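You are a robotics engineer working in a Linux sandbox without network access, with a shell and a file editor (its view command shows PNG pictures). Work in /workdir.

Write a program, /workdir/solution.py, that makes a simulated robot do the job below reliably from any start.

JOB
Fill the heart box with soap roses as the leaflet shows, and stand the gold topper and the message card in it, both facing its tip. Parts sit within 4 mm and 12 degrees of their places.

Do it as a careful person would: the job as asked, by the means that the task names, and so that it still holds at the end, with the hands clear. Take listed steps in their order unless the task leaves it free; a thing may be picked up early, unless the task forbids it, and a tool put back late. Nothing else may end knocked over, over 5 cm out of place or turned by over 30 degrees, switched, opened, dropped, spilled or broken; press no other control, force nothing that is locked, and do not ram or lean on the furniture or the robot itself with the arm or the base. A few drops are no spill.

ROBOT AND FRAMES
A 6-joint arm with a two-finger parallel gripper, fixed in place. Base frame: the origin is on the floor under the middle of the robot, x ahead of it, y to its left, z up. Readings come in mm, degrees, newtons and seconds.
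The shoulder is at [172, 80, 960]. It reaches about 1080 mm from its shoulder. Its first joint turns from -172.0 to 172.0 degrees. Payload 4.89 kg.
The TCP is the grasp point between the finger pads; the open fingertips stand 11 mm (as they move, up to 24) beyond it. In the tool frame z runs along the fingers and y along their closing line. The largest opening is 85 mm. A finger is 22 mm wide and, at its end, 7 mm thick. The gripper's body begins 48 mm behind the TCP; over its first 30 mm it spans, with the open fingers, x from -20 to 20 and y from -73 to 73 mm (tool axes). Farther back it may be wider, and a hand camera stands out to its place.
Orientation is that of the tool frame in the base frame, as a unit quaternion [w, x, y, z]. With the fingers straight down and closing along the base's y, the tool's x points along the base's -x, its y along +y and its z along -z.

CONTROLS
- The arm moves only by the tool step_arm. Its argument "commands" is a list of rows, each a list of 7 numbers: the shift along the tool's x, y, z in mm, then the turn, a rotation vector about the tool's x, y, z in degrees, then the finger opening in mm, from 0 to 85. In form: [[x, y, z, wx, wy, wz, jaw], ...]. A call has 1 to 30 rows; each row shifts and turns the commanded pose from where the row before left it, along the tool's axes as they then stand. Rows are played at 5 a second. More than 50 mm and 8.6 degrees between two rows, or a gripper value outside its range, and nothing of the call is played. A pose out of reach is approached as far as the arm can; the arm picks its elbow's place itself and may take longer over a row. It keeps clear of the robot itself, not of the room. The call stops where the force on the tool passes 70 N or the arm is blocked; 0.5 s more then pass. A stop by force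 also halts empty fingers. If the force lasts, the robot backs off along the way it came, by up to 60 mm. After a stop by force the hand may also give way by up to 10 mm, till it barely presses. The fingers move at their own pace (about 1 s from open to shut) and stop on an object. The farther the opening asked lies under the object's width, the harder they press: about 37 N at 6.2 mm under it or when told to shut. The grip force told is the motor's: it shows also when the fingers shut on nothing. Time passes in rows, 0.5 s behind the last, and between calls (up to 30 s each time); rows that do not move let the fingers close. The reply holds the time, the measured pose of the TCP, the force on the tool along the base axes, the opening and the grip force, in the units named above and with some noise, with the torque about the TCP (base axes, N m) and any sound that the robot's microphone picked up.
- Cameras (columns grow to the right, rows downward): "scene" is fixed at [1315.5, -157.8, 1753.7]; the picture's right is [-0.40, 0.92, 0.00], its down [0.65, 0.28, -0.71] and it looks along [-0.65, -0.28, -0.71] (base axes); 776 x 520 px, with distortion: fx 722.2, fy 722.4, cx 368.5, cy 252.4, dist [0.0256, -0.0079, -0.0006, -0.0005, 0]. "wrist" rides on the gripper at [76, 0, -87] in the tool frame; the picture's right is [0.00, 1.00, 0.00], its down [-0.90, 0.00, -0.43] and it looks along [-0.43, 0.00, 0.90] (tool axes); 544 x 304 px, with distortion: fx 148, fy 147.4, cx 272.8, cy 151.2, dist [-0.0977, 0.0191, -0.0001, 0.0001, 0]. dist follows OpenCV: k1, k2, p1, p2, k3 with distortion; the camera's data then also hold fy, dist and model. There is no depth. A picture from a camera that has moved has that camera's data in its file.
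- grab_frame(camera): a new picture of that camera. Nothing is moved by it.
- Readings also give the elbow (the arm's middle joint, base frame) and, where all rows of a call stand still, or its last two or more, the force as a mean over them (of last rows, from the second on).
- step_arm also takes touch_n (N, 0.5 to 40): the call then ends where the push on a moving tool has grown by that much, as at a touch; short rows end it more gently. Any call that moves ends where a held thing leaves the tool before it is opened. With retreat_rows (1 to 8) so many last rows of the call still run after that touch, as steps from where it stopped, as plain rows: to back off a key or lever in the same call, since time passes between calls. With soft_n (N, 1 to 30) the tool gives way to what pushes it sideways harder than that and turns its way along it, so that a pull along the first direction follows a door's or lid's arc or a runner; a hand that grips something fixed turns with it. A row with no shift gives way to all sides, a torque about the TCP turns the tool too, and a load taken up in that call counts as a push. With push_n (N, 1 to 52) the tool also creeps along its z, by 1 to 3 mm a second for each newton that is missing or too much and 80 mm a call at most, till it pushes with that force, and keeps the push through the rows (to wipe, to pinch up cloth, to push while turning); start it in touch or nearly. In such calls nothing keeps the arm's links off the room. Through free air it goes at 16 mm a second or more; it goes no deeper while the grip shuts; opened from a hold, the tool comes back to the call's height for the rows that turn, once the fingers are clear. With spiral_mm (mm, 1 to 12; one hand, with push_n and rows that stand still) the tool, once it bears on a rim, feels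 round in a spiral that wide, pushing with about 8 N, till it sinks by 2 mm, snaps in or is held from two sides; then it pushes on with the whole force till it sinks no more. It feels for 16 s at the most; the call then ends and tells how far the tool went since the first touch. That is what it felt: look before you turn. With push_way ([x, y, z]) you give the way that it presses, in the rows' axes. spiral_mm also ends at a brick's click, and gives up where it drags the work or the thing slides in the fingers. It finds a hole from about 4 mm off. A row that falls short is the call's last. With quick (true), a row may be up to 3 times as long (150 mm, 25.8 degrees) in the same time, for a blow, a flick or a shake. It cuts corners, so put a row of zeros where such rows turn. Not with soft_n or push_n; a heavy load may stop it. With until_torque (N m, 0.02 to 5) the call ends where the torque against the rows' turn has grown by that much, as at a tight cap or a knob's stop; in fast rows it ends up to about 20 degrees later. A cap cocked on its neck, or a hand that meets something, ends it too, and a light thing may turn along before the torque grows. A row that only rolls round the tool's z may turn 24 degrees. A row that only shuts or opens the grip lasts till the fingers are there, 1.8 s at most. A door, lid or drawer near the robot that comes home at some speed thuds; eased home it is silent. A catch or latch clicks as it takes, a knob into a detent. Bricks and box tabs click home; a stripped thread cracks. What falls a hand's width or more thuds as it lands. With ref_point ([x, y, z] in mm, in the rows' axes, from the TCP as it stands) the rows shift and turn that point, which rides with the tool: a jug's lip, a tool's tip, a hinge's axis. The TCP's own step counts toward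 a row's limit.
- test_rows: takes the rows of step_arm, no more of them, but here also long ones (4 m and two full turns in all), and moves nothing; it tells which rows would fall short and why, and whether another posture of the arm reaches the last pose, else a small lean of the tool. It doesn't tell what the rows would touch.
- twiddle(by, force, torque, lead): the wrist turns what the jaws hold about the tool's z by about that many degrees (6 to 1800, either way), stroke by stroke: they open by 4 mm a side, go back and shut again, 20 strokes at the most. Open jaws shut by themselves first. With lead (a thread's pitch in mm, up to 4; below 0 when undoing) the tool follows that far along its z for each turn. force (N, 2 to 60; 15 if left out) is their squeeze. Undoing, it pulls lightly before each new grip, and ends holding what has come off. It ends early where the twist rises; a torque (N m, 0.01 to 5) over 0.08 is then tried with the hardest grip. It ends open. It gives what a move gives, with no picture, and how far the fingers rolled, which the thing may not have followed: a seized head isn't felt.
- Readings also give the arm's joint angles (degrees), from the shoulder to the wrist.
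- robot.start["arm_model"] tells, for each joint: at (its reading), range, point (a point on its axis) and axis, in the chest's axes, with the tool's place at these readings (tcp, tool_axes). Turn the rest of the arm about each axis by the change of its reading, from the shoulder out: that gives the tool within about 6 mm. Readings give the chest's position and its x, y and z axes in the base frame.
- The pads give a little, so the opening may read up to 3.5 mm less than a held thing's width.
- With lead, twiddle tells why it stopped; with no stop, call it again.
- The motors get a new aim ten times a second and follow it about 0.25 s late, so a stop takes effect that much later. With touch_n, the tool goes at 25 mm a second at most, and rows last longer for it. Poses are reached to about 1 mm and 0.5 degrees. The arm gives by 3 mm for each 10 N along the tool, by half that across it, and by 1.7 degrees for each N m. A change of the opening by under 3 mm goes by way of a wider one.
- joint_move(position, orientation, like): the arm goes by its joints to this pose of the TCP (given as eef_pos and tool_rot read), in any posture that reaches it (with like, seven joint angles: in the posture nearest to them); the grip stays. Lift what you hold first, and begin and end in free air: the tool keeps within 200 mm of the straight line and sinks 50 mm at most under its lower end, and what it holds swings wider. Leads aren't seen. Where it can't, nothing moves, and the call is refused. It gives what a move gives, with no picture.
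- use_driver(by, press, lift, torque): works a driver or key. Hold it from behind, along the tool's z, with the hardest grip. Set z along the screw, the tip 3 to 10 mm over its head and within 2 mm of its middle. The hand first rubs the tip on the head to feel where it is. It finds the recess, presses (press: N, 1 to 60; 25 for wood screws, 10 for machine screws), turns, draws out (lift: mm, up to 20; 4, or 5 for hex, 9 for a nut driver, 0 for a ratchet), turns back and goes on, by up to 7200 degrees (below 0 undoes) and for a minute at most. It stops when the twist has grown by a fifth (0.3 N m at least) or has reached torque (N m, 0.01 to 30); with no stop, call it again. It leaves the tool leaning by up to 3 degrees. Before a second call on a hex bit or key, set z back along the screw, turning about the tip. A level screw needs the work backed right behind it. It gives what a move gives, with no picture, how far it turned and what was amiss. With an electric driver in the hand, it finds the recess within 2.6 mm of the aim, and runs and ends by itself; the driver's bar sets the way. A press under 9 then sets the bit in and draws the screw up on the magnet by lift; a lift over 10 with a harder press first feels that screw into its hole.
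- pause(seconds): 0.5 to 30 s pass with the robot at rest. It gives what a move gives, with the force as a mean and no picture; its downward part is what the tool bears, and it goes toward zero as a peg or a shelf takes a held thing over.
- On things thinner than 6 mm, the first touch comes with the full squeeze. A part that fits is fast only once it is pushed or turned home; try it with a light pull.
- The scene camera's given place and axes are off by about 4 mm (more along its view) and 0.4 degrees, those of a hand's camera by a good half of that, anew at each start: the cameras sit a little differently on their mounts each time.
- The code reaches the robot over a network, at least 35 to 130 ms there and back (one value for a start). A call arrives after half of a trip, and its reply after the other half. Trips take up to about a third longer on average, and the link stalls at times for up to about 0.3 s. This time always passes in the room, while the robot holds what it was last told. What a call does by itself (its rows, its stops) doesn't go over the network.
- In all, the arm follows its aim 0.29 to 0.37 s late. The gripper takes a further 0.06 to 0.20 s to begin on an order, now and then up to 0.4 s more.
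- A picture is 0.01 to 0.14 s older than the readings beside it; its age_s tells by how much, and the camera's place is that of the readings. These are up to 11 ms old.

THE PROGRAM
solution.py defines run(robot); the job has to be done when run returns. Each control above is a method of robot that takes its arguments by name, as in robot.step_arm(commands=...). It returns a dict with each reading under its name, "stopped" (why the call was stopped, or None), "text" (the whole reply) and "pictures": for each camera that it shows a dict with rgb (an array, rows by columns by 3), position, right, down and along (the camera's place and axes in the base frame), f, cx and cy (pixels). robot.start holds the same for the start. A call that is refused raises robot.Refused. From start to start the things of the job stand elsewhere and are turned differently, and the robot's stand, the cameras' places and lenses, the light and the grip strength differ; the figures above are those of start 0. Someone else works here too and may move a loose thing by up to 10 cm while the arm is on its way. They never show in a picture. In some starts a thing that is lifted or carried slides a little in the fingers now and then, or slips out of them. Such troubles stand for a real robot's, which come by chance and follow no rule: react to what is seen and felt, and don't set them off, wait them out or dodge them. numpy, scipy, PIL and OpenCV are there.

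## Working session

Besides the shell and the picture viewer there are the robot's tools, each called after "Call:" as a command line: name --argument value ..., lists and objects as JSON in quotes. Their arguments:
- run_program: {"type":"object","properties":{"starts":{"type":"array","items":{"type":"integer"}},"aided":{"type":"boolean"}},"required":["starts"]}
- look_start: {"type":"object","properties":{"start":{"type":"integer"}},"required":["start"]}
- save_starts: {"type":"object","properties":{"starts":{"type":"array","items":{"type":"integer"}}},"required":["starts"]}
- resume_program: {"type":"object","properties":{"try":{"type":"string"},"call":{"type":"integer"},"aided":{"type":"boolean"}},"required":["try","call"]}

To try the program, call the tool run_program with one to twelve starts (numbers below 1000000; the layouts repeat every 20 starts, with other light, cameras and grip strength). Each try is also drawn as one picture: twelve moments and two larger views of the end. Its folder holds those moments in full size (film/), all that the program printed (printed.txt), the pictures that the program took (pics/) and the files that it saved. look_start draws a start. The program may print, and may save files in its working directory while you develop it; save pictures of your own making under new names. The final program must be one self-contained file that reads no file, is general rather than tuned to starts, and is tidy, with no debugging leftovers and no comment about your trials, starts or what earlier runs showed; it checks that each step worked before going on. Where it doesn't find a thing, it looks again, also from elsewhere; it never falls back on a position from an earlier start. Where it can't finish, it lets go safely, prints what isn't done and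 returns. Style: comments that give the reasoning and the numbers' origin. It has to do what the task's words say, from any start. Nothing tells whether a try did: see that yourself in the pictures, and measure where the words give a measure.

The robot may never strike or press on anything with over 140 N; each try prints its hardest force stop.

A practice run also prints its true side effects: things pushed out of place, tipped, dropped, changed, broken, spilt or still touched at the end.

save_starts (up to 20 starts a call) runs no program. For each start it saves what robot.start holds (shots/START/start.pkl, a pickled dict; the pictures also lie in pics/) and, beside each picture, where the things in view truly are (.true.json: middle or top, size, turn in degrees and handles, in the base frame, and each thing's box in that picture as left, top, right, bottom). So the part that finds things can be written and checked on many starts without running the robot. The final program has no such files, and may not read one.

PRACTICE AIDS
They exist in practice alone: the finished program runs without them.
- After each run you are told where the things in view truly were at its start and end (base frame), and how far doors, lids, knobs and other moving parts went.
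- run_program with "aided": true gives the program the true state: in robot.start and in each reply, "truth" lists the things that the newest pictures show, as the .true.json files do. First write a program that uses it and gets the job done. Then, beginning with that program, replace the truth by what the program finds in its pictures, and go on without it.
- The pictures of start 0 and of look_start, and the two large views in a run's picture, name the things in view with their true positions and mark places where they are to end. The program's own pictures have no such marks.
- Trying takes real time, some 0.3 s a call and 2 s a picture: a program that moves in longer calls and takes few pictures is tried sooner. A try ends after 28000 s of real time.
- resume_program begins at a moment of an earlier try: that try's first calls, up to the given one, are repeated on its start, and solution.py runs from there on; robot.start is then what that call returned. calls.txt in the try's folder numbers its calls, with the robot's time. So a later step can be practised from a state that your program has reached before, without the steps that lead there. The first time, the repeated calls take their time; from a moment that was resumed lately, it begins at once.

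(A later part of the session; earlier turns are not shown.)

```bash
cd /workdir && cat p4.py
```

```text
# ---------------------------------------------------------------------------- the job

# At these leans the stem's tip shows beyond the rose's head or the topper's collar. With more
# lean the fingers would brush the neighbouring roses.
ROSE_LEAN, TOPPER_LEAN = 13.0, 20.0
# A head grips at 35 mm; 5 mm less presses with about 20 N, which is gentle on soap.
ROSE_OPEN, ROSE_GRIP, ROSE_RELEASE = 46.0, 30.0, 44.0
FLAT_OPEN = 30.0    # for the card and the topper, which may lean by 10 mm in their holders
FINGER_REACH = 24.0  # the fingertips beyond the TCP
HOVER = HEAD_HEIGHT + 8  # a part's foot this high over the foam passes over the roses
# A hole takes a stem from 2 mm off; the slot takes the card from 1 mm along it and 0.5 across.
ROUND_PROBES = [2.2 * heading(angle)[:2] for angle in (0, 180, 90, 270, 45, 225, 135, 315)]
SLOT_PROBES = [(u, v) for u in (0, 1.5, -1.5, 3, -3) for v in (0.7, -0.7, 0, 0.35)]


class Job:
    def __init__(self, robot):
        self.robot, self.arm = robot, Arm(robot)
        self.mount, self.balance = np.zeros(6), np.ones(3)
        self.hand_points = hand_points()
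        self.box = self.holder = self.topper = self.held = None
        self.stock = []     # the roses in the racks
        self.filled = set()  # the holes that hold their parts
        self.card_stands = False

    # ------------------------------------------------------------------------ looking

    @property
    def foam(self):
        return self.box.origin[2]

    def look(self, camera="wrist"):
        picture = self.robot.grab_frame(camera=camera)["pictures"][camera]
        return View(picture, self.mount, self.balance) if camera == "wrist" else View(picture)

    def look_from(self, eye, yaw, lean):
        """A picture with the camera at eye; the hand leans further where the arm's reach asks."""
        for more in (0, 12, 24):
            turn = hand(yaw, lean + more)
            place = eye - turn.apply(CAMERA)
            if self.arm.reaches(place, turn):
                self.arm.travel(place, turn, self.travel_height(), rest=2)
                return self.look()
        raise Trouble("a place to look from is out of reach")

    def look_down_on(self, place, height, yaw=None):
        """A view from straight above; the lean brings the place near the picture's middle."""
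        return self.look_from(place + height * UP, bearing(place) if yaw is None else yaw, -10)

    def overview(self, yaw_change=0.0):
        """From 340 mm up the whole board shows, with its length across the picture."""
        yaws = self.box.yaw + np.array([90, -90])
        yaw = min(yaws, key=lambda yaw: abs(wrap(yaw - bearing(self.box.origin))))
        return self.look_down_on(self.box.origin, 340, yaw + yaw_change)

    def travel_height(self):
        """The TCP's height at which empty fingers pass over everything, even a standing card."""
        return self.foam - CARD_DEPTH + CARD_HEIGHT + FINGER_REACH + 10

    def sightings(self):
        """Pictures in which to seek the box: those at hand, then from other places."""
        yield View(self.robot.start["pictures"]["scene"])
        yield View(self.robot.start["pictures"]["wrist"])
        height = max(self.arm.place[2], SHOULDER[2]) + 120
        first = yaw_of(self.arm.place - SHOULDER)
        for swing in (0, -40, -80, -40, 0, 40, 80):
            place = np.r_[(SHOULDER + 480 * heading(first + swing))[:2], height]
            self.arm.travel(place, hand(bearing(place), -10), height, rest=2)
            yield self.look("scene")
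            yield self.look()

    def find_box(self):
        """Finds the box, and calibrates the hand camera and the colours on it."""
        for sighting in self.sightings():
            self.box = find_empty_box(sighting)
            if self.box and self.measure_box():
                return
        self.box = None
        raise Trouble("the heart box wasn't found")

    def measure_box(self):
        for _ in range(2):  # a guess from afar is up to 100 mm off; from above, about 10 mm
            view, guess = self.overview(), self.box
            self.box = find_empty_box(view) or guess
            if np.linalg.norm(self.box.origin - guess.origin) < 60:
                break
        if self.box is guess:
            return False
        # Turning the hand tells the mount's sideways error from the box's place, and leaning
        # it tells the error along the fingers from the box's height.
        pictures, side = [view.picture], bearing(self.box.origin)
        for turn, lean, back, height in ((-60, 0, 60, 230), (0, -20, 0, 240), (0, 20, 130, 190),
                                         (60, 0, 60, 230)):
            eye = self.box.origin + back * heading(side + turn) + height * UP
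            pictures.append(self.look_from(eye, side + turn, lean).picture)
        mount, box, misfit = calibrate(pictures, self.box)
        print('calib', mount.round(2), box.origin.round(1), round(box.yaw, 2), round(misfit, 3))  # dbg
        if misfit > 0.25:  # a good fit leaves under 0.1 pixel
            return False
        self.mount, self.box = mount, box
        foam = Plan(View(view.picture, mount), box, 60, 2.0).rgb
        self.balance = FOAM_RGB / np.median(foam.reshape(-1, 3), 0)
        return True

    def in_box(self, place):
        return cv2.pointPolygonTest(OUTLINE, tuple(self.box.local(place).tolist()), False) > 0

    def open_holes(self):
        return [hole for hole in HOLES if hole not in self.filled]

    def follow_box(self, view, reach=7.0):
        """Updates the box, which is light and slides, from the holes that show. Returns them."""
        found = find_holes(view, self.box, self.open_holes(), reach)
        if found:
            self.box = fit_frame(self.box, list(found), list(found.values()), stiffness=0.3)
        return found

    def box_has_moved(self, view):
        """Whether the green fits the heart clearly better elsewhere. The holes alone can't
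        tell, as their pattern repeats."""
        anywhere, _ = match_box(view, self.box.origin, 110, self.box.yaw + np.arange(-40, 41, 10))
        here, _ = match_box(view, self.box.origin, 6, [self.box.yaw])
        log('  moved?', round(float(anywhere), 3), round(float(here), 3))  # dbg
        return anywhere > here + 0.04

    def find_box_again(self):
        for yaw_change in (0, 40):
            view = self.overview(yaw_change)
            score, box = match_box(view, self.box.origin, 130)
            print('  box again', round(float(score), 2), box)  # dbg
            if score > 0.3:  # full of roses, it still shows over half of its foam
                self.box = box
                self.follow_box(view, 12)
                return
        raise Trouble("the heart box was lost from sight")

    def take_stock(self, view):
        """Lists the roses outside the box. The white one is as grey as the racks; it is sought
        in the cells that the coloured ones leave free."""
        level = self.box.origin + ROSE_TOP * UP
        self.stock = [rose for rose in find_roses(view, level, 430) if not self.in_box(rose.top)]
        for rack in find_racks(self.stock):
            for top in rack.at(RACK_CELLS):
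                if min(apart(top, rose.top) for rose in self.stock) > 25 and is_white_rose(view, top):
                    self.stock.append(Rose("white", top))
        print('stock', ''.join(sorted(r.colour[0] for r in self.stock)))  # dbg

    def find_holders(self, view):
        """Goes over each small grey block to see whether the card or the topper stands in it."""
        self.holder = self.topper = None
        for block in find_grey_blocks(view, self.box.origin + (HOLDER_TOP + 4) * UP, 430):
            if self.holder and self.topper:
                break
            above = self.look_down_on(np.r_[block[:2], self.foam], 230)
            holder = find_holder(above, np.r_[block[:2], self.foam + HOLDER_TOP])
            if holder:
                self.holder = holder
            else:
                heart = find_topper(above, np.r_[block[:2], self.foam + TOPPER_TOP - 7])
                self.topper = heart or self.topper
        print('holders', self.holder, self.topper)  # dbg

    def survey(self):
        """Finds all parts, looking again from another angle if some are missing."""
        for yaw_change in (0, 30, -20):
            view = self.overview(yaw_change)
            self.take_stock(view)
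            if not (self.holder and self.topper):
                self.find_holders(view)
            colours = [rose.colour for rose in self.stock]
            wanted = [colour for colour, _ in LEAFLET]
            if self.holder and self.topper and all(
                    colours.count(colour) >= wanted.count(colour) for colour in wanted):
                return

    # ------------------------------------------------------------------------ keeping clear

    def obstacles(self):
        """What stands up from the board, as upright cylinders: (middle of the top, radius)."""
        things = [(rose.top, HEAD_RADIUS) for rose in self.stock]
        things += [(self.box.at(hole, HEAD_HEIGHT), HEAD_RADIUS) for hole in self.filled]
        if self.holder:
            things += [(self.holder.at((u, 0), CARD_TOP - HOLDER_TOP), 14) for u in (-12, 0, 12)]
        if self.topper:
            things += [(self.topper.at((u, 0), 7), 11) for u in (-12, 0, 12)]
        if self.card_stands:
            things.append((self.box.at(SLOT_MIDDLE, CARD_HEIGHT - CARD_DEPTH), 24))
        return things

    def clearance(self, place, turn, target):
        """The gap between the hand in a pose and everything but the thing at target."""
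        points = place + turn.apply(self.hand_points)
        return min(np.maximum(np.linalg.norm(points[:, :2] - top[:2], axis=1) - radius,
                              points[:, 2] - top[2]).min()
                   for top, radius in self.obstacles() if apart(top, target) > 20)

    def carry_height(self, goal, hang):
        """The TCP's height at which a part that hangs so far under it clears the way to goal."""
        way = np.linspace(self.arm.place, goal, 30)
        tops = [top[2] for top, radius in self.obstacles()
                if np.linalg.norm(way[:, :2] - top[:2], axis=1).min() < radius + 45]
        return max([self.foam + HOVER] + [top + 12 for top in tops]) + hang

    def nearest_yaw(self, yaws, place):
        return min(yaws, key=lambda yaw: abs(wrap(yaw - bearing(place))))

    # ------------------------------------------------------------------------ gripping

    def grip(self, place, turn, jaw, widths, descent):
        """Comes down on a part from `descent` above, feeling its way, and closes on it."""
        arm = self.arm
        arm.go(place + descent * UP, turn, rest=1)
        arm.settle(np.zeros(3), place + descent * UP, 1.0)
        if arm.lower(descent, force=6, step=5):
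            raise Trouble("the fingers met something on the way down")
        arm.settle(np.zeros(3), place, 0.8)
        arm.go(jaw=jaw, rest=2)
        if not widths[0] < arm.width < widths[1]:
            raise Trouble(f"the fingers closed to {arm.width:.1f} mm, which doesn't fit the part")

    def take(self, pivot, foot, mark, depth):
        """Draws out the part just gripped. Its points are given in the base frame."""
        arm = self.arm
        points = arm.turn.inv().apply(np.array([pivot, foot, mark]) - arm.place)
        points[:, 1] = 0  # the pads have centred it
        self.held = Held(*points, arm.width, arm.point(points[1]), arm.aim_turn)
        arm.draw_out(depth + 2)

    def check_grip(self):
        if self.arm.width < self.held.width - 1.0:
            raise Slipped("it slipped out of the fingers")

    def carry(self, foot, turn):
        """Brings the held part's foot to a point, over whatever stands on the way."""
        place = foot - turn.apply(self.held.foot)
        self.arm.travel(place, turn, self.carry_height(place, place[2] - foot[2]), rest=2)
        self.check_grip()

    def measure_held(self, view, contrast, length, swing):
        """Finds the held part's mark against the foam, and so how the part hangs."""
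        arm, held = self.arm, self.held
        root = held.mark - (held.foot - held.pivot)
        pixel, strength = find_end(view, arm.point(root), arm.point(held.mark), length,
                                   contrast(view), swing)
        log('  end', (pixel - view.pixels(arm.point(held.mark))).round(2), round(float(strength), 2))  # dbg
        dbg_crop(view, view.pixels(arm.point(held.mark)), pixel)  # dbg
        if strength > 0.06:  # the parts give 0.15 and more; unseen, it is taken to hang as gripped
            ray = unit(view.on_level(pixel, self.foam)[0] - view.eye)
            before = held.foot  # dbg
            held.swing_to(arm.turn.inv().apply(view.eye - arm.place), arm.turn.inv().apply(ray))
            log('  foot moved', (held.foot - before).round(2))  # dbg

    def upright(self, turn):
        """The hand's turn, tipped by up to 12 degrees so that a part that has swung is upright."""
        tilt = turn_between(turn.apply(self.held.axis), -UP).as_rotvec()
        angle = np.degrees(np.linalg.norm(tilt))
        return turn if angle < 2 else Rotation.from_rotvec(tilt * min(1, 12 / angle)) * turn

    def push_in(self, mouth, turn, depth, tolerance):
        """Aims the held part's foot at a mouth and lowers it until it touches, gently enough
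        not to shift it in the fingers (13 N do). Returns how deep it went."""
        arm, held = self.arm, self.held

        def sunk():
            return mouth[2] - arm.point(held.foot)[2]

        if sunk() < -12:  # it hovers: across first, then down between the roses
            drift = arm.aim - arm.place
            arm.go(mouth - sunk() * UP - turn.apply(held.foot) + drift, turn)
            arm.lower(-sunk() - 5, force=5, step=5)
        arm.settle(held.foot, mouth + 2.5 * UP, tolerance)
        log('  aimed', (arm.point(held.foot) - mouth).round(2))  # dbg
        if not arm.lower(8, force=4, step=1.5):
            arm.lower(depth + 2 - sunk(), force=6, step=2.5)
        for _ in range(2):
            if 4 < sunk() < depth - 2:
                arm.give_way()
                arm.lower(depth + 2 - sunk(), force=10, step=1.5)
        self.check_grip()
        log('  sunk', round(sunk(), 1), (arm.point(held.foot) - mouth).round(1))  # dbg
        return sunk()

    def seat(self, aim, turn, depth, tolerance, probes):
        """Gets the held part into the foam and returns how deep. aim() takes a look, measures
        the part and returns the mouth. After a miss it looks again, then also tries the probes,
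        which are offsets in the box's frame."""
        arm, held = self.arm, self.held
        for attempt, probe in enumerate([(0, 0)] * 3 + probes):
            if attempt < 2 or attempt % 4 == 3:
                mouth = Frame(aim(), self.box.yaw)
            sunk = self.push_in(mouth.at(probe), self.upright(turn), depth, tolerance)
            if sunk > 4:
                print('seat', len(self.filled), 'try', attempt, 'sunk %.1f' % sunk, 'tilt %.1f' % np.degrees(turn_between(turn.apply(held.axis), -UP).magnitude())) if attempt or abs(sunk - depth) > 1.5 or turn_between(turn.apply(held.axis), -UP).magnitude() > .08 else None  # dbg
                return sunk
            if sunk > -6:  # it stands on the foam, which tells how far it really hangs
                held.lengthen(-sunk)
            arm.rise(arm.aim[2] + 3, step=5)
        raise Trouble("it wouldn't go in")

    def release(self, jaw):
        self.arm.go(jaw=jaw, rest=1)
        self.held = None
        self.arm.rise(self.arm.aim[2] + FINGER_REACH + 12, step=12)

    def leave_seated(self, jaw, short, top):
        """Lets go of a part that went in but for `short` mm. If that is more than a tilt in the
        fingers explains, it is pressed home with the shut fingertips, which feel whether its
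        top is then where it belongs."""
        arm = self.arm
        self.release(jaw)
        short = max(short, DBG_PRESS(self))  # dbg
        if short < 2.5:
            return
        arm.go(top + (FINGER_REACH + short + 8) * UP, hand(yaw_of(arm.turn.apply([1, 0, 0]))))
        arm.go(jaw=0)
        arm.lower(short + 10, force=9, step=1.5)
        proud = arm.place[2] - FINGER_REACH - top[2]
        print('pressed', round(short, 1), round(proud, 1))  # dbg
        arm.rise(arm.aim[2] + 15, step=8)
        if proud > 3:
            raise Trouble(f"it stands {proud:.0f} mm too high")

    # ------------------------------------------------------------------------ roses

    def sight_rose(self, rose, turn):
        """Corrects a rose's place from above it. Returns whether it is still there."""
        # From this height the fingers clear the card too, should the board have been moved.
        place = np.r_[rose.top[:2], self.foam + CARD_TOP + FINGER_REACH + 6]
        self.arm.travel(place, turn, place[2], jaw=ROSE_OPEN, rest=1)
        view = self.look()
        if rose.colour == "white":  # it stands in a grid with its neighbours
            shifts = [seen.top - other.top for seen in find_roses(view, rose.top, 95)
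                      for other in self.stock if apart(seen.top, other.top) < 10]
            if len(shifts) < 2:
                return False
            rose.top = rose.top + np.median(shifts, 0)
            return is_white_rose(view, rose.top)
        for seen in find_roses(view, rose.top, 12):
            if seen.colour == rose.colour:
                rose.top = seen.top
                log('  rose', rose.top.round(1))  # dbg
                return True
        return False

    def rose_grip(self, rose, yaw):
        """The TCP's place: level with the head's top, shifted so that the leaning pads are
        centred on the head 11 mm lower, where it is widest."""
        return rose.top + 11 * np.tan(np.radians(ROSE_LEAN)) * heading(yaw)

    def pick_rose(self, colour, place_yaw):
        stock = [rose for rose in self.stock if rose.colour == colour]
        if not stock:
            raise Trouble(f"no {colour} rose was found")
        rose = min(stock, key=lambda rose: apart(rose.top, self.box.origin))

        def merit(yaw):  # 8 mm of room is enough; beyond that, less turning is better
            room = self.clearance(self.rose_grip(rose, yaw), hand(yaw, ROSE_LEAN), rose.top)
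            return min(room, 8) - 0.01 * abs(wrap(yaw - place_yaw))

        yaws = sorted(place_yaw + np.arange(-60, 61, 15), key=merit, reverse=True)
        yaw = next((yaw for yaw in yaws
                    if self.arm.reaches(self.rose_grip(rose, yaw), hand(yaw, ROSE_LEAN))), None)
        if yaw is None:
            self.stock.remove(rose)
            raise Trouble(f"a {colour} rose is out of reach")
        turn = hand(yaw, ROSE_LEAN)
        log('pick', colour, rose.top.round(), yaw, merit(yaw))  # dbg
        if not self.sight_rose(rose, turn):
            raise Trouble(f"the {colour} rose isn't where it was")
        self.grip(self.rose_grip(rose, yaw), turn, ROSE_GRIP, (32, 39), FINGER_REACH + 6)
        self.stock.remove(rose)
        tip = rose.top - (HEAD_HEIGHT + STEM_LENGTH) * UP
        self.take(rose.top - 11 * UP, tip, tip, STEM_LENGTH)

    def aim_stem(self, hole, backdrop, turn, contrast, swing):
        """Hovers where the camera sees the stem's tip against a spot of bare foam (backdrop, in
        the box's frame) and the hole beside it. Measures both and returns the hole."""
        for _ in range(3):
            sight = turn.apply(self.held.mark - CAMERA)
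            self.carry(self.box.at(backdrop) + sight * HOVER / sight[2], turn)
            view = self.look()
            found = {} if self.box_has_moved(view) else self.follow_box(view)
            if hole in found:
                self.measure_held(view, contrast, 10, swing)
                log('  hole', found[hole].round(2), (found[hole] - self.box.at(hole)).round(2), len(found))  # dbg
                return (found[hole] + self.box.at(hole)) / 2
            self.find_box_again()
        raise Trouble("its hole wasn't seen")

    def plant_rose(self, colour, hole):
        # On a diagonal of the grid the fingers have room between the neighbouring heads.
        yaw = self.nearest_yaw(self.box.yaw + np.array([45, 135, 225, 315]), self.box.origin)
        turn, backdrop = hand(yaw, ROSE_LEAN), hole - 20 * heading(yaw - self.box.yaw)[:2]
        self.pick_rose(colour, yaw)
        sunk = self.seat(lambda: self.aim_stem(hole, backdrop, turn, darkness, 11),
                         turn, STEM_LENGTH, 0.6, ROUND_PROBES)
        self.filled.add(hole)
        self.leave_seated(ROSE_RELEASE, STEM_LENGTH - sunk, self.box.at(hole, HEAD_HEIGHT))

    # ------------------------------------------------------------------------ card and topper

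    def message_shows_toward(self, top, side):
        """Looks at a standing card from one side. top: the frame of its top edge."""
        self.arm.go(jaw=85)
        view = self.look_from(top.origin + 150 * heading(side) + 112 * UP, side, 20)
        return shows_message(view, top)

    def aim_card(self, turn):
        """Measures the slot from straight above, then the card's near corner against the foam
        just beside the slot. Returns the slot's middle."""
        for _ in range(3):
            guess = Frame(self.box.at(SLOT_MIDDLE), self.box.yaw)
            self.carry(guess.origin + HOVER * UP - turn.apply(CAMERA * (1, 0, 0)), turn)
            view = self.look()
            slot = None if self.box_has_moved(view) else find_slot(view, guess)
            if slot:
                self.box = Frame(self.box.origin + slot.origin - guess.origin, self.box.yaw)
                self.carry(slot.at((0, 5), HOVER), turn)
                self.measure_held(self.look(), warmth, 50, 18)
                return slot.origin
            self.find_box_again()
        raise Trouble("its slot wasn't seen")

    def stand_card(self):
        if not self.holder:
            raise Trouble("it wasn't found")
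        top = Frame(np.r_[self.holder.origin[:2], self.foam + CARD_TOP], self.holder.yaw)
        side = self.nearest_yaw(top.yaw + np.array([90, -90]), top.origin)
        facing = side if self.message_shows_toward(top, side) else side + 180
        swing = self.box.yaw + 90 - facing  # this turns the message toward the box's tip
        yaw = min(top.yaw + np.array([0, 180]), key=lambda yaw: max(
            abs(wrap(yaw - bearing(top.origin))), abs(wrap(yaw + swing - bearing(self.box.origin)))))
        self.arm.travel(top.origin + 45 * UP, hand(yaw), self.travel_height(), jaw=FLAT_OPEN)
        self.grip(top.origin, hand(yaw), 0, (0.7, 4), FINGER_REACH + 6)
        self.holder = None
        foot = top.origin - CARD_HEIGHT * UP
        self.take(top.origin - 11 * UP, foot, foot + CARD_WIDTH / 2 * heading(yaw), 16)
        turn = hand(yaw + swing)
        sunk = self.seat(lambda: self.aim_card(turn), turn, CARD_DEPTH, 0.35, SLOT_PROBES)
        self.card_stands = True
        self.leave_seated(FLAT_OPEN, CARD_DEPTH - sunk,
                          self.box.at(SLOT_MIDDLE, CARD_HEIGHT - CARD_DEPTH))

    def stand_topper(self):
        if not self.topper:
            raise Trouble("it wasn't found")
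        top = np.r_[self.topper.origin[:2], self.foam + TOPPER_TOP]
        yaw = self.nearest_yaw(self.topper.yaw + np.array([0, 180]), top)
        place = top - 3 * UP + 11 * np.tan(np.radians(TOPPER_LEAN)) * heading(yaw)
        turn = hand(yaw, TOPPER_LEAN)
        self.arm.travel(place + 45 * UP, turn, self.travel_height(), jaw=FLAT_OPEN)
        self.grip(place, turn, 0, (1.5, 5), FINGER_REACH + 8)
        self.topper = None
        foot = top - TOPPER_HEIGHT * UP
        self.take(top - 14 * UP, foot, foot, TOPPER_DEPTH)
        # Its two faces are alike, so it only has to stand across the box.
        yaw = self.nearest_yaw(self.box.yaw + np.array([0, 180]), self.box.origin)
        turn, backdrop = hand(yaw, TOPPER_LEAN), np.add(TOPPER_HOLE, (0, -14))
        sunk = self.seat(lambda: self.aim_stem(TOPPER_HOLE, backdrop, turn, warmth, 16),
                         turn, TOPPER_DEPTH, 0.5, ROUND_PROBES)
        self.filled.add(TOPPER_HOLE)
        self.leave_seated(FLAT_OPEN, TOPPER_DEPTH - sunk,
                          self.box.at(TOPPER_HOLE, TOPPER_HEIGHT - TOPPER_DEPTH))


def run(robot):
    job = Job(robot)
    job.find_box()
    job.survey()
    steps = [(f"{c} rose", lambda c=c, h=h: job.plant_rose(c, h)) for c, h in LEAFLET] + [("card", job.stand_card), ("topper", job.stand_topper)]
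    for name, step in steps:
        for attempt in range(2):
            try:
                step()
                break
            except Trouble as why:
                print('TROUBLE', name, why, job.arm.place, job.held and job.held.home)
                job.arm.rise(job.arm.aim[2] + 40); job.look(); job.look('scene')
                if job.held and not isinstance(why, Slipped): return
                job.held = None
                job.arm.go(jaw=85)
                job.find_box_again()
                view = job.overview()
                job.take_stock(view)
                job.find_holders(view)
    job.message_shows_toward(Frame(job.box.at(SLOT_MIDDLE, CARD_HEIGHT - CARD_DEPTH), job.box.yaw), job.box.yaw + 90)
    job.overview()
    dbg_end(job)  # dbg
```

```bash
cd /workdir && cat dbg.py build.py ed.py res.py geo.py; tail -60 runs/015_start5/log.txt
```

```text
import builtins as _b
_LOG = open('log.txt', 'w'); _CROPS = []
np.set_printoptions(precision=2, suppress=True, linewidth=200, legacy='1.25')
def log(*a): _LOG.write(' '.join(map(str, a)) + '\n'); _LOG.flush()
def print(*a):
    log(*a)
    if not str(a[0]).startswith(('  ', 'calib', 'holders', 'stock')): _b.print(*a)
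def dbg_crop(view, a, b):
    x, y = int(a[0]) - 24, int(a[1]) - 24
    im = cv2.resize(np.ascontiguousarray(view.picture['rgb'][y:y + 48, x:x + 48, ::-1]), None, fx=4, fy=4, interpolation=cv2.INTER_CUBIC)
    for p, c in ((a, (255, 0, 0)), (b, (0, 255, 255))): cv2.circle(im, tuple(np.round((p - (x, y) + .5) * 4 - .5).astype(int).tolist()), 1, c, -1)
    _CROPS.append(im); ims = _CROPS + [im * 0] * (-len(_CROPS) % 10)
    cv2.imwrite('ends.png', np.vstack([np.hstack(ims[k:k + 10]) for k in range(0, len(ims), 10)]))
def DBG_PRESS(job): return 2.6 if len(job.filled) > 15 else -9
def dbg_end(job):
    r = job.robot.grab_frame(camera='scene')
    for t in r.get('truth', {}).get('things', []) if isinstance(r.get('truth'), dict) else r.get('truth', []):
        if 'rose' not in t['name']: _b.print(t['name'], job.box.local(np.array(t['centre'])), t['centre'][2], t['yaw'], t['tilt'], t['foot_top_z'])

import sys,re
s=''.join(open(f'/workdir/p{i}.py').read() for i in (1,2,3,4))
if len(sys.argv)>1 and sys.argv[1]=='final': s=''.join(l for l in s.splitlines(True) if not l.rstrip().endswith('# dbg'))
else: s+='\n'+open('/workdir/dbg.py').read()
if len(sys.argv)>2: s+='\n'+open(sys.argv[2]).read()
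open('/workdir/solution.py','w').write(s)
def sub(f,a,b):
    s=open(f).read(); assert s.count(a)==1,(f,a,s.count(a)); open(f,'w').write(s.replace(a,b))
def rep(f,start,end,new):
    s=open(f).read(); assert s.count(start)==1,(start,s.count(start)); a=s.index(start); b=s.index(end,a+1) if end else len(s); open(f,'w').write(s[:a]+new+s[b:])
import sys,glob,re
for d in sorted(glob.glob(f'runs/{sys.argv[1]}_start*')):
    for l in open(d+'/log.txt'):
        if re.search(sys.argv[2],l): print(d[9:],l.rstrip()[:170])
import numpy as np, cv2, pickle
def project(c,P):
    P=np.asarray(P,float); d=P-np.asarray(c['position'])
    z=d@np.asarray(c['along']); x=d@np.asarray(c['right'])/z; y=d@np.asarray(c['down'])/z
    k1,k2,p1,p2,k3=c['dist']; r2=x*x+y*y; k=1+k1*r2+k2*r2**2+k3*r2**3
    xd=x*k+2*p1*x*y+p2*(r2+2*x*x); yd=y*k+p1*(r2+2*y*y)+2*p2*x*y
    return np.stack([c['f']*xd+c['cx'],c['fy']*yd+c['cy']],-1)
def rays(c,uv):
    uv=np.asarray(uv,float).reshape(-1,1,2)
    K=np.array([[c['f'],0,c['cx']],[0,c['fy'],c['cy']],[0,0,1]])
    n=cv2.undistortPointsIter(uv,K,np.asarray(c['dist'],float),None,None,(3,50,1e-8)).reshape(-1,2)
    return n[:,:1]*np.asarray(c['right'])+n[:,1:]*np.asarray(c['down'])+np.asarray(c['along'])
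def onplane(c,uv,z):
    r=rays(c,uv); p=np.asarray(c['position']); return p+r*((z-p[2])/r[:,2:3])
def ortho(c,o,ex,ey,w,h,s):
    u,v=np.meshgrid(np.arange(int(w*s))/s,np.arange(int(h*s))/s)
    P=np.asarray(o)+u[...,None]*np.asarray(ex)+v[...,None]*np.asarray(ey)
    uv=project(c,P).astype(np.float32)
    return cv2.remap(c['rgb'],uv[...,0],uv[...,1],cv2.INTER_CUBIC)
def start(i): return pickle.load(open(f'/workdir/shots/{i}/start.pkl','rb'))
import json
def pic(path):
    c=json.load(open(path[:-4]+'.json')); c['rgb']=cv2.imread(path)[:,:,::-1].copy(); return c
import glob,re
def runviews(d,View,Frame,Plan,FOAM_RGB):
    F=sorted(glob.glob(d+'/pics/*wrist.png')); l=[x for x in open(d+'/log.txt') if x.startswith('calib')][-1]
    n=list(map(float,re.findall(r'-?\d+\.?\d*',l))); m=np.array(n[:6]); box=Frame(np.array(n[6:9]),n[9])
    p=Plan(View(pic(F[1]),m),box,60,2); bal=FOAM_RGB/np.median(p.rgb.reshape(-1,3),0)
    return [View(pic(f),m,bal) for f in F],box,F
   mv 785.2 [ 511.6 -571.8  917. ] [-0.1  0.   0. ] w 1.7 33.0 [0.6, 0.1, 0.5] [-0.01, 0.0, 0.01] None
   mv 786.4 [ 511.4 -571.8  916.1] [0.1 0.1 0. ] w 1.7 33.1 [0.6, 0.0, 0.2] [-0.01, -0.02, 0.04] None
  aimed [0.29 0.04 2.7 ]
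   mv 788.1 [ 511.4 -571.8  908.1] [ 0.  -0.6  5.2] w 1.7 32.5 [0.3, 1.0, 0.6] [0.07, -0.01, 0.0] stopped in row 6: the force on the tool chang
  sunk 0.1 [ 0.4 -0.4 -0.1]
   mv 789.1 [ 511.4 -572.4  916.3] [-1.1  0.9  0. ] w 1.7 32.9 [0.4, -0.1, 1.0] [-0.02, 0.02, 0.0] None
   mv 790.2 [ 512.2 -572.3  915.9] [-0.6  0.6  0.2] w 1.7 32.9 [-1.3, 0.4, -0.5] [0.0, 0.01, 0.01] None
   mv 791.4 [ 511.8 -572.   915.6] [-0.2  0.3  0.6] w 1.7 33.1 [-0.1, -0.2, -0.4] [-0.02, -0.01, -0.02] None
   mv 792.6 [ 511.5 -571.8  915.3] [-0.6  0.6  0.9] w 1.7 33.0 [0.6, -0.3, 0.2] [0.0, 0.01, 0.01] None
   mv 793.8 [ 511.8 -571.9  914.9] [-0.8  0.7  1.3] w 1.7 32.4 [-0.2, 0.0, -0.3] [0.01, 0.01, 0.01] None
  aimed [-0.21  0.19  2.9 ]
   mv 795.2 [ 511.8 -571.9  906.9] [-0.9  0.5  8.4] w 1.7 33.1 [0.6, 0.8, -0.8] [-0.02, -0.03, -0.03] stopped in row 4: the force on the tool chang
  sunk -2.0 [-0.3 -0.   2. ]
   mv 796.2 [ 510.9 -571.4  918.3] [ 0.5 -0.4  0. ] w 1.7 32.7 [0.8, 1.6, 0.0] [0.0, -0.01, 0.0] None
   mv 797.1 [ 510.9 -571.4  954.1] [ 1.1 -0.3 -0.5] w 1.7 32.2 [-0.4, 0.4, -0.6] [-0.01, 0.01, 0.02] None
   mv 798.5 [ 576.7 -570.2  954.1] [ 1.8 -1.  -1.4] w 1.7 33.0 [-0.1, -0.9, 0.0] [-0.01, 0.01, 0.0] None
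   mv 799.9 [ 576.7 -570.2  950.1] [ 0.8 -0.2 -0.2] w 1.7 32.5 [0.7, -0.4, -0.4] [0.0, -0.02, -0.03] None
  moved? 0.457 0.457
  slot [-20.   21.5] 0.31 0.22 0.72
   mv 801.6 [ 576.7 -570.2  954.1] [ 0.9 -0.3 -1. ] w 1.7 32.7 [1.0, -0.5, -0.2] [0.05, 0.02, 0.0] None
   mv 802.8 [ 501.3 -566.   954.1] [-0.2 -2.  -0.3] w 1.7 32.5 [-1.4, 0.7, -0.3] [0.02, 0.0, 0.02] None
   mv 804.2 [ 501.3 -566.   950.1] [ 0.1 -2.2 -0.3] w 1.7 32.7 [-0.1, -0.2, 0.0] [0.01, 0.03, -0.02] None
  end [ 0.05 -0.5 ] 0.22
  foot moved [0.79 0.07 0.04]
   mv 805.5 [ 505.5 -568.7  950.3] [ 0.  -0.8  0.1] w 1.7 32.6 [-0.2, -0.3, 0.5] [-0.04, -0.02, -0.03] None
   mv 807.7 [ 505.5 -568.7  920.2] [ 0.7  0.4 -0.2] w 1.7 33.1 [0.3, -0.1, -0.3] [0.01, -0.04, 0.01] None
   mv 808.9 [ 505.1 -570.7  918.3] [ 0.6  0.3 -0.3] w 1.7 32.6 [-0.1, 0.8, 1.0] [0.01, -0.02, -0.01] None
  aimed [-0.07  0.22  2.7 ]
   mv 810.8 [ 505.1 -570.7  910.3] [ 1.2 -0.4  5.1] w 1.7 32.5 [0.0, 0.3, 1.8] [0.01, 0.03, 0.01] stopped in row 6: the force on the tool chang
  sunk -0.1 [ 0.5 -0.5  0.1]
   mv 811.7 [ 506.3 -571.1  918.4] [-0.8  0.5  0.1] w 1.7 33.0 [0.0, -0.1, 0.2] [0.01, 0.0, 0.03] None
   mv 812.9 [ 506.5 -572.3  917.9] [-1.3  0.2  0.6] w 1.7 32.9 [0.3, 0.1, -0.3] [0.02, -0.01, -0.01] None
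   mv 814.1 [ 507.  -572.2  917.4] [-1.   0.9  0.2] w 1.7 32.3 [-0.4, 0.4, 0.1] [0.04, -0.01, 0.01] None
   mv 815.3 [ 506.9 -572.9  917.6] [-1.4  0.8 -0.1] w 1.7 33.4 [-0.5, -0.3, 0.6] [-0.03, 0.01, 0.02] None
  aimed [-0.29 -0.08  2.1 ]
   mv 817.0 [ 506.9 -572.9  909.6] [-0.3  0.9  3.9] w 1.7 32.7 [-0.1, 0.6, 0.8] [0.0, 0.03, 0.0] stopped in row 6: the force on the tool chang
  sunk 1.9 [ 0.8  0.  -1.9]
   mv 818.0 [ 506.6 -572.   916.5] [-0.7  0.6  0.8] w 1.7 32.2 [0.3, 0.8, 0.6] [0.02, 0.01, -0.01] None
   mv 819.2 [ 506.3 -571.9  915.4] [-0.8  0.9  0.2] w 1.7 33.1 [0.7, -0.5, -0.2] [0.03, 0.0, 0.0] None
   mv 820.4 [ 506.5 -572.4  915.7] [-0.9  0.5  0.8] w 1.7 32.5 [0.3, 0.1, 0.4] [0.0, 0.01, -0.03] None
   mv 821.5 [ 506.7 -572.1  915.3] [-0.2  1.  -0. ] w 1.7 32.7 [-0.5, -0.7, -0.8] [0.0, -0.01, -0.01] None
   mv 822.7 [ 506.1 -572.5  915.9] [-0.2  0.6  0.8] w 1.7 32.4 [0.2, 0.2, 0.3] [0.0, -0.02, 0.02] None
   mv 823.9 [ 506.  -572.2  915.3] [-0.1  0.3  1.4] w 1.7 33.1 [-0.2, -0.2, 0.5] [0.0, -0.04, 0.01] None
   mv 825.1 [ 505.9 -571.9  914.7] [-1.   0.7 -0. ] w 1.7 33.1 [-0.2, -0.1, -0.2] [0.01, 0.02, 0.01] None
  aimed [-0.88  0.36  1.2 ]
   mv 826.8 [ 505.9 -571.9  906.7] [-0.8 -0.5  7.1] w 1.7 32.6 [-0.4, -0.4, 0.2] [0.02, 0.01, -0.01] stopped in row 5: the force on the tool chang
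  sunk -0.3 [-0.7 -0.8  0.3]
   mv 827.8 [ 505.1 -572.4  916.8] [0.2 0.1 0.4] w 1.7 32.7 [0.5, -0.1, 0.3] [-0.01, 0.0, 0.02] None
   mv 828.9 [ 505.5 -571.5  916. ] [1.  0.3 1.5] w 1.7 33.2 [-0.7, 0.8, 0.2] [0.0, -0.02, 0.0] None
   mv 830.1 [ 504.9 -571.5  915. ] [ 1.4  0.3 -0.3] w 1.7 32.9 [-0.3, 0.4, -0.1] [-0.01, 0.0, 0.0] None
   mv 831.3 [ 504.4 -571.5  916.4] [1.1 0.8 0.3] w 1.7 32.9 [0.0, 0.4, 0.0] [-0.04, 0.01, -0.01] None
   mv 832.5 [ 504.7 -571.9  916. ] [ 0.9  1.1 -0.3] w 1.7 33.0 [-0.6, 0.3, 0.2] [0.03, -0.03, 0.0] None
   mv 833.6 [ 504.8 -572.3  916.5] [-0.1  0.9 -0.8] w 1.7 33.0 [0.0, -0.2, -0.4] [0.02, 0.03, -0.01] None
   mv 834.8 [ 505.7 -572.1  917.1] [ 0.6  0.7 -0.4] w 1.7 32.9 [0.7, 0.2, -1.1] [-0.01, 0.03, -0.02] None
  aimed [ 0.53 -0.19  2.9 ]
   mv 836.6 [ 505.7 -572.1  909.1] [0.6 0.8 4.3] w 1.7 32.7 [-0.2, 1.0, 1.0] [0.02, 0.03, 0.03] stopped in row 6: the force on the tool chang
  sunk 0.4 [ 0.5 -0.1 -0.4]
   mv 837.6 [ 506.3 -571.3  916.4] [-0.1 -0.1  0.3] w 1.7 33.2 [0.0, 0.8, 0.1] [0.0, 0.0, -0.01] None
TROUBLE card it wouldn't go in [ 506.2 -571.4  916.7] [ 283.87 -379.96  748.09]
   mv 838.6 [ 506.3 -571.3  956.4] [ 1.  -0.3 -0.4] w 1.7 32.6 [0.3, 0.7, 0.0] [0.0, 0.0, -0.01] None
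```

```bash
cd /workdir && grep -n -v "^   mv" runs/015_start5/log.txt | tail -120; ls runs/015_start5 runs/015_start5/film; ls runs/015_start5/pics | tail -30
```

```text
308:  hole [ 554.67 -439.77  794.09] [-0.44 -0.11 -0.  ] 6
312:  aimed [ 0.35 -0.05  2.82]
315:  sunk 22.1 [  0.1  -0.1 -22.1]
318:pick red [ 205. -465.  801.] 135.77059387728534 8.0
321:  rose [ 203.8 -464.6  801.1]
333:  moved? 0.584 0.584
334:  end [-0.2  -0.46] 0.48
335:  foot moved [ 0.6  -0.2  -0.15]
336:  hole [ 462.38 -581.46  794.09] [-0.14 -0.04 -0.  ] 6
340:  aimed [-0.19  0.29  2.4 ]
343:  sunk 21.9 [  0.1   0.2 -21.9]
346:pick red [ 205. -523.  801.] 135.66706228400142 8.0
349:  rose [ 204.  -522.7  801.1]
360:  moved? 0.443 0.443
361:  end [-0.04 -0.41] 0.34
362:  foot moved [ 0.54 -0.05 -0.13]
363:  hole [ 414.8  -534.96  794.09] [-0.01 -0.18 -0.  ] 5
369:  aimed [-0.05 -0.34  3.19]
372:  sunk 22.0 [ -0.9  -1.4 -22. ]
375:pick red [ 815. -463.  801.] 135.4676719185724 8.0
378:  rose [ 815.3 -464.8  801.1]
390:  moved? 0.365 0.365
391:  end [ 0.31 -0.45] 0.26
392:  foot moved [ 0.58  0.31 -0.14]
393:  hole [ 412.89 -488.82  794.09] [-0.27 -0.25  0.  ] 3
397:  aimed [0.52 0.12 2.81]
400:  sunk 21.7 [ -0.4  -0.8 -21.7]
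403:pick red [ 205. -581.  801.] 135.74982502749998 8.0
406:  rose [ 203.8 -580.8  801.1]
414:  moved? 0.318 0.318
415:  end [ 0.34 -0.66] 0.33
416:  foot moved [ 0.86  0.35 -0.21]
417:  hole [ 459.06 -441.78  794.09] [-0.12 -0.14 -0.  ] 2
422:  aimed [-0.23 -0.19  2.21]
425:  sunk 22.1 [ -0.7  -1.4 -22.1]
428:pick red [ 815. -579.  801.] 135.88580009227002 8.0
431:  rose [ 815.3 -581.4  801.1]
441:  moved? 0.281 0.281
442:  end [-0.41 -0.88] 0.26
443:  foot moved [ 1.14 -0.42 -0.29]
444:  hole [ 504.1  -395.08  794.09] [-0. -0. -0.] 1
449:  aimed [0.18 0.08 2.42]
452:  sunk 22.0 [  0.8   0.6 -22. ]
458:pressed 2.6 -0.4
463:  message 0.95 1.36
475:  moved? 0.458 0.458
476:  slot [-19.5  22. ] 0.78 0.24 0.82
480:  end [-0.57  4.29] 0.2
481:  foot moved [-6.68 -0.77 -0.23]
490:  aimed [-0.13 -0.1   1.82]
492:  sunk 1.3 [-0.1 -0.3 -1.3]
497:  moved? 0.463 0.463
498:  slot [-21.5  20.5] -0.22 0.57 0.77
502:  end [ 0.16 -0.79] 0.21
503:  foot moved [1.23 0.23 0.08]
512:  aimed [ 0.61 -1.33  1.99]
514:  sunk -0.1 [-0.  -0.7  0.1]
522:  aimed [0.11 0.67 3.2 ]
524:  sunk -2.3 [0.4 0.8 2.3]
529:  moved? 0.462 0.462
530:  slot [-20.9  20. ] -0.24 0.11 0.71
534:  end [-0.15  0.12] 0.22
535:  foot moved [-0.19 -0.21 -0.01]
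542:  aimed [ 0.23 -0.18  2.6 ]
544:  sunk 2.2 [ 0.1 -0.3 -2.2]
547:  aimed [ 0.22 -0.17  2.7 ]
549:  sunk -2.1 [ 0.5 -0.6  2.1]
557:  aimed [-0.88  0.02  2.3 ]
559:  sunk 2.1 [-1.2  0.3 -2.1]
562:  aimed [-0.07 -0.22  3.  ]
564:  sunk -0.1 [ 0.1 -0.2  0.1]
569:  moved? 0.463 0.463
570:  slot [-21.   18.5] 0.33 0.41 0.79
574:  end [ 0.17 -0.42] 0.23
575:  foot moved [0.65 0.24 0.04]
584:  aimed [ 0.17 -0.18  2.49]
586:  sunk -1.5 [-0.3  0.1  1.5]
591:  aimed [ 0.25 -0.08  1.8 ]
593:  sunk -0.0 [ 1.  -1.6  0. ]
598:  aimed [ 0.17 -0.08  2.3 ]
600:  sunk 1.5 [ 0.5  0.4 -1.5]
608:  aimed [-0.33  0.37  3.3 ]
610:  sunk -1.9 [0.4 1.3 1.9]
615:  moved? 0.459 0.459
616:  slot [-18.  23.] 0.03 0.24 0.75
620:  end [-0.02  0.67] 0.22
621:  foot moved [-1.05 -0.03 -0.06]
625:  aimed [ 0.04 -0.23  3.1 ]
627:  sunk 0.1 [ 0.3 -0.5 -0.1]
635:  aimed [ 0.72 -0.23  2.  ]
637:  sunk -0.2 [ 1.2 -0.9  0.2]
645:  aimed [0.63 0.07 2.2 ]
647:  sunk 2.0 [-0.3 -0.3 -2. ]
649:  aimed [0.22 0.22 2.5 ]
651:  sunk 0.0 [ 1.  -0.7 -0. ]
656:  moved? 0.468 0.468
657:  slot [-21.5  19.4] -0.24 0.14 0.69
661:  end [-0.01  0.02] 0.2
662:  foot moved [-0.02 -0.01 -0.  ]
668:  aimed [-0.    0.04  2.5 ]
670:  sunk -2.0 [ 0.2 -0.1  2. ]
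673:  aimed [-0.22 -0.07  1.8 ]
675:  sunk 2.2 [ 1.2 -0.1 -2.2]
679:  aimed [0.29 0.04 2.7 ]
681:  sunk 0.1 [ 0.4 -0.4 -0.1]
687:  aimed [-0.21  0.19  2.9 ]
689:  sunk -2.0 [-0.3 -0.   2. ]
694:  moved? 0.457 0.457
695:  slot [-20.   21.5] 0.31 0.22 0.72
699:  end [ 0.05 -0.5 ] 0.22
700:  foot moved [0.79 0.07 0.04]
704:  aimed [-0.07  0.22  2.7 ]
706:  sunk -0.1 [ 0.5 -0.5  0.1]
711:  aimed [-0.29 -0.08  2.1 ]
713:  sunk 1.9 [ 0.8  0.  -1.9]
721:  aimed [-0.88  0.36  1.2 ]
723:  sunk -0.3 [-0.7 -0.8  0.3]
731:  aimed [ 0.53 -0.19  2.9 ]
733:  sunk 0.4 [ 0.5 -0.1 -0.4]
735:TROUBLE card it wouldn't go in [ 506.2 -571.4  916.7] [ 283.87 -379.96  748.09]
runs/015_start5:
calls.txt
ends.png
film
film.png
log.txt
pics
printed.txt
solution.py

runs/015_start5/film:
00_0s.png
01_37s.png
02_72s.png
03_108s.png
04_153s.png
05_216s.png
06_302s.png
07_419s.png
08_575s.png
09_673s.png
10_788s.png
11_839s.png
458_wrist.json
458_wrist.png
473_wrist.json
473_wrist.png
477_wrist.json
477_wrist.png
500_wrist.json
500_wrist.png
504_wrist.json
504_wrist.png
531_wrist.json
531_wrist.png
535_wrist.json
535_wrist.png
568_wrist.json
568_wrist.png
572_wrist.json
572_wrist.png
600_wrist.json
600_wrist.png
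604_wrist.json
604_wrist.png
629_wrist.json
629_wrist.png
633_wrist.json
633_wrist.png
662_wrist.json
662_wrist.png
663_scene.json
663_scene.png
```

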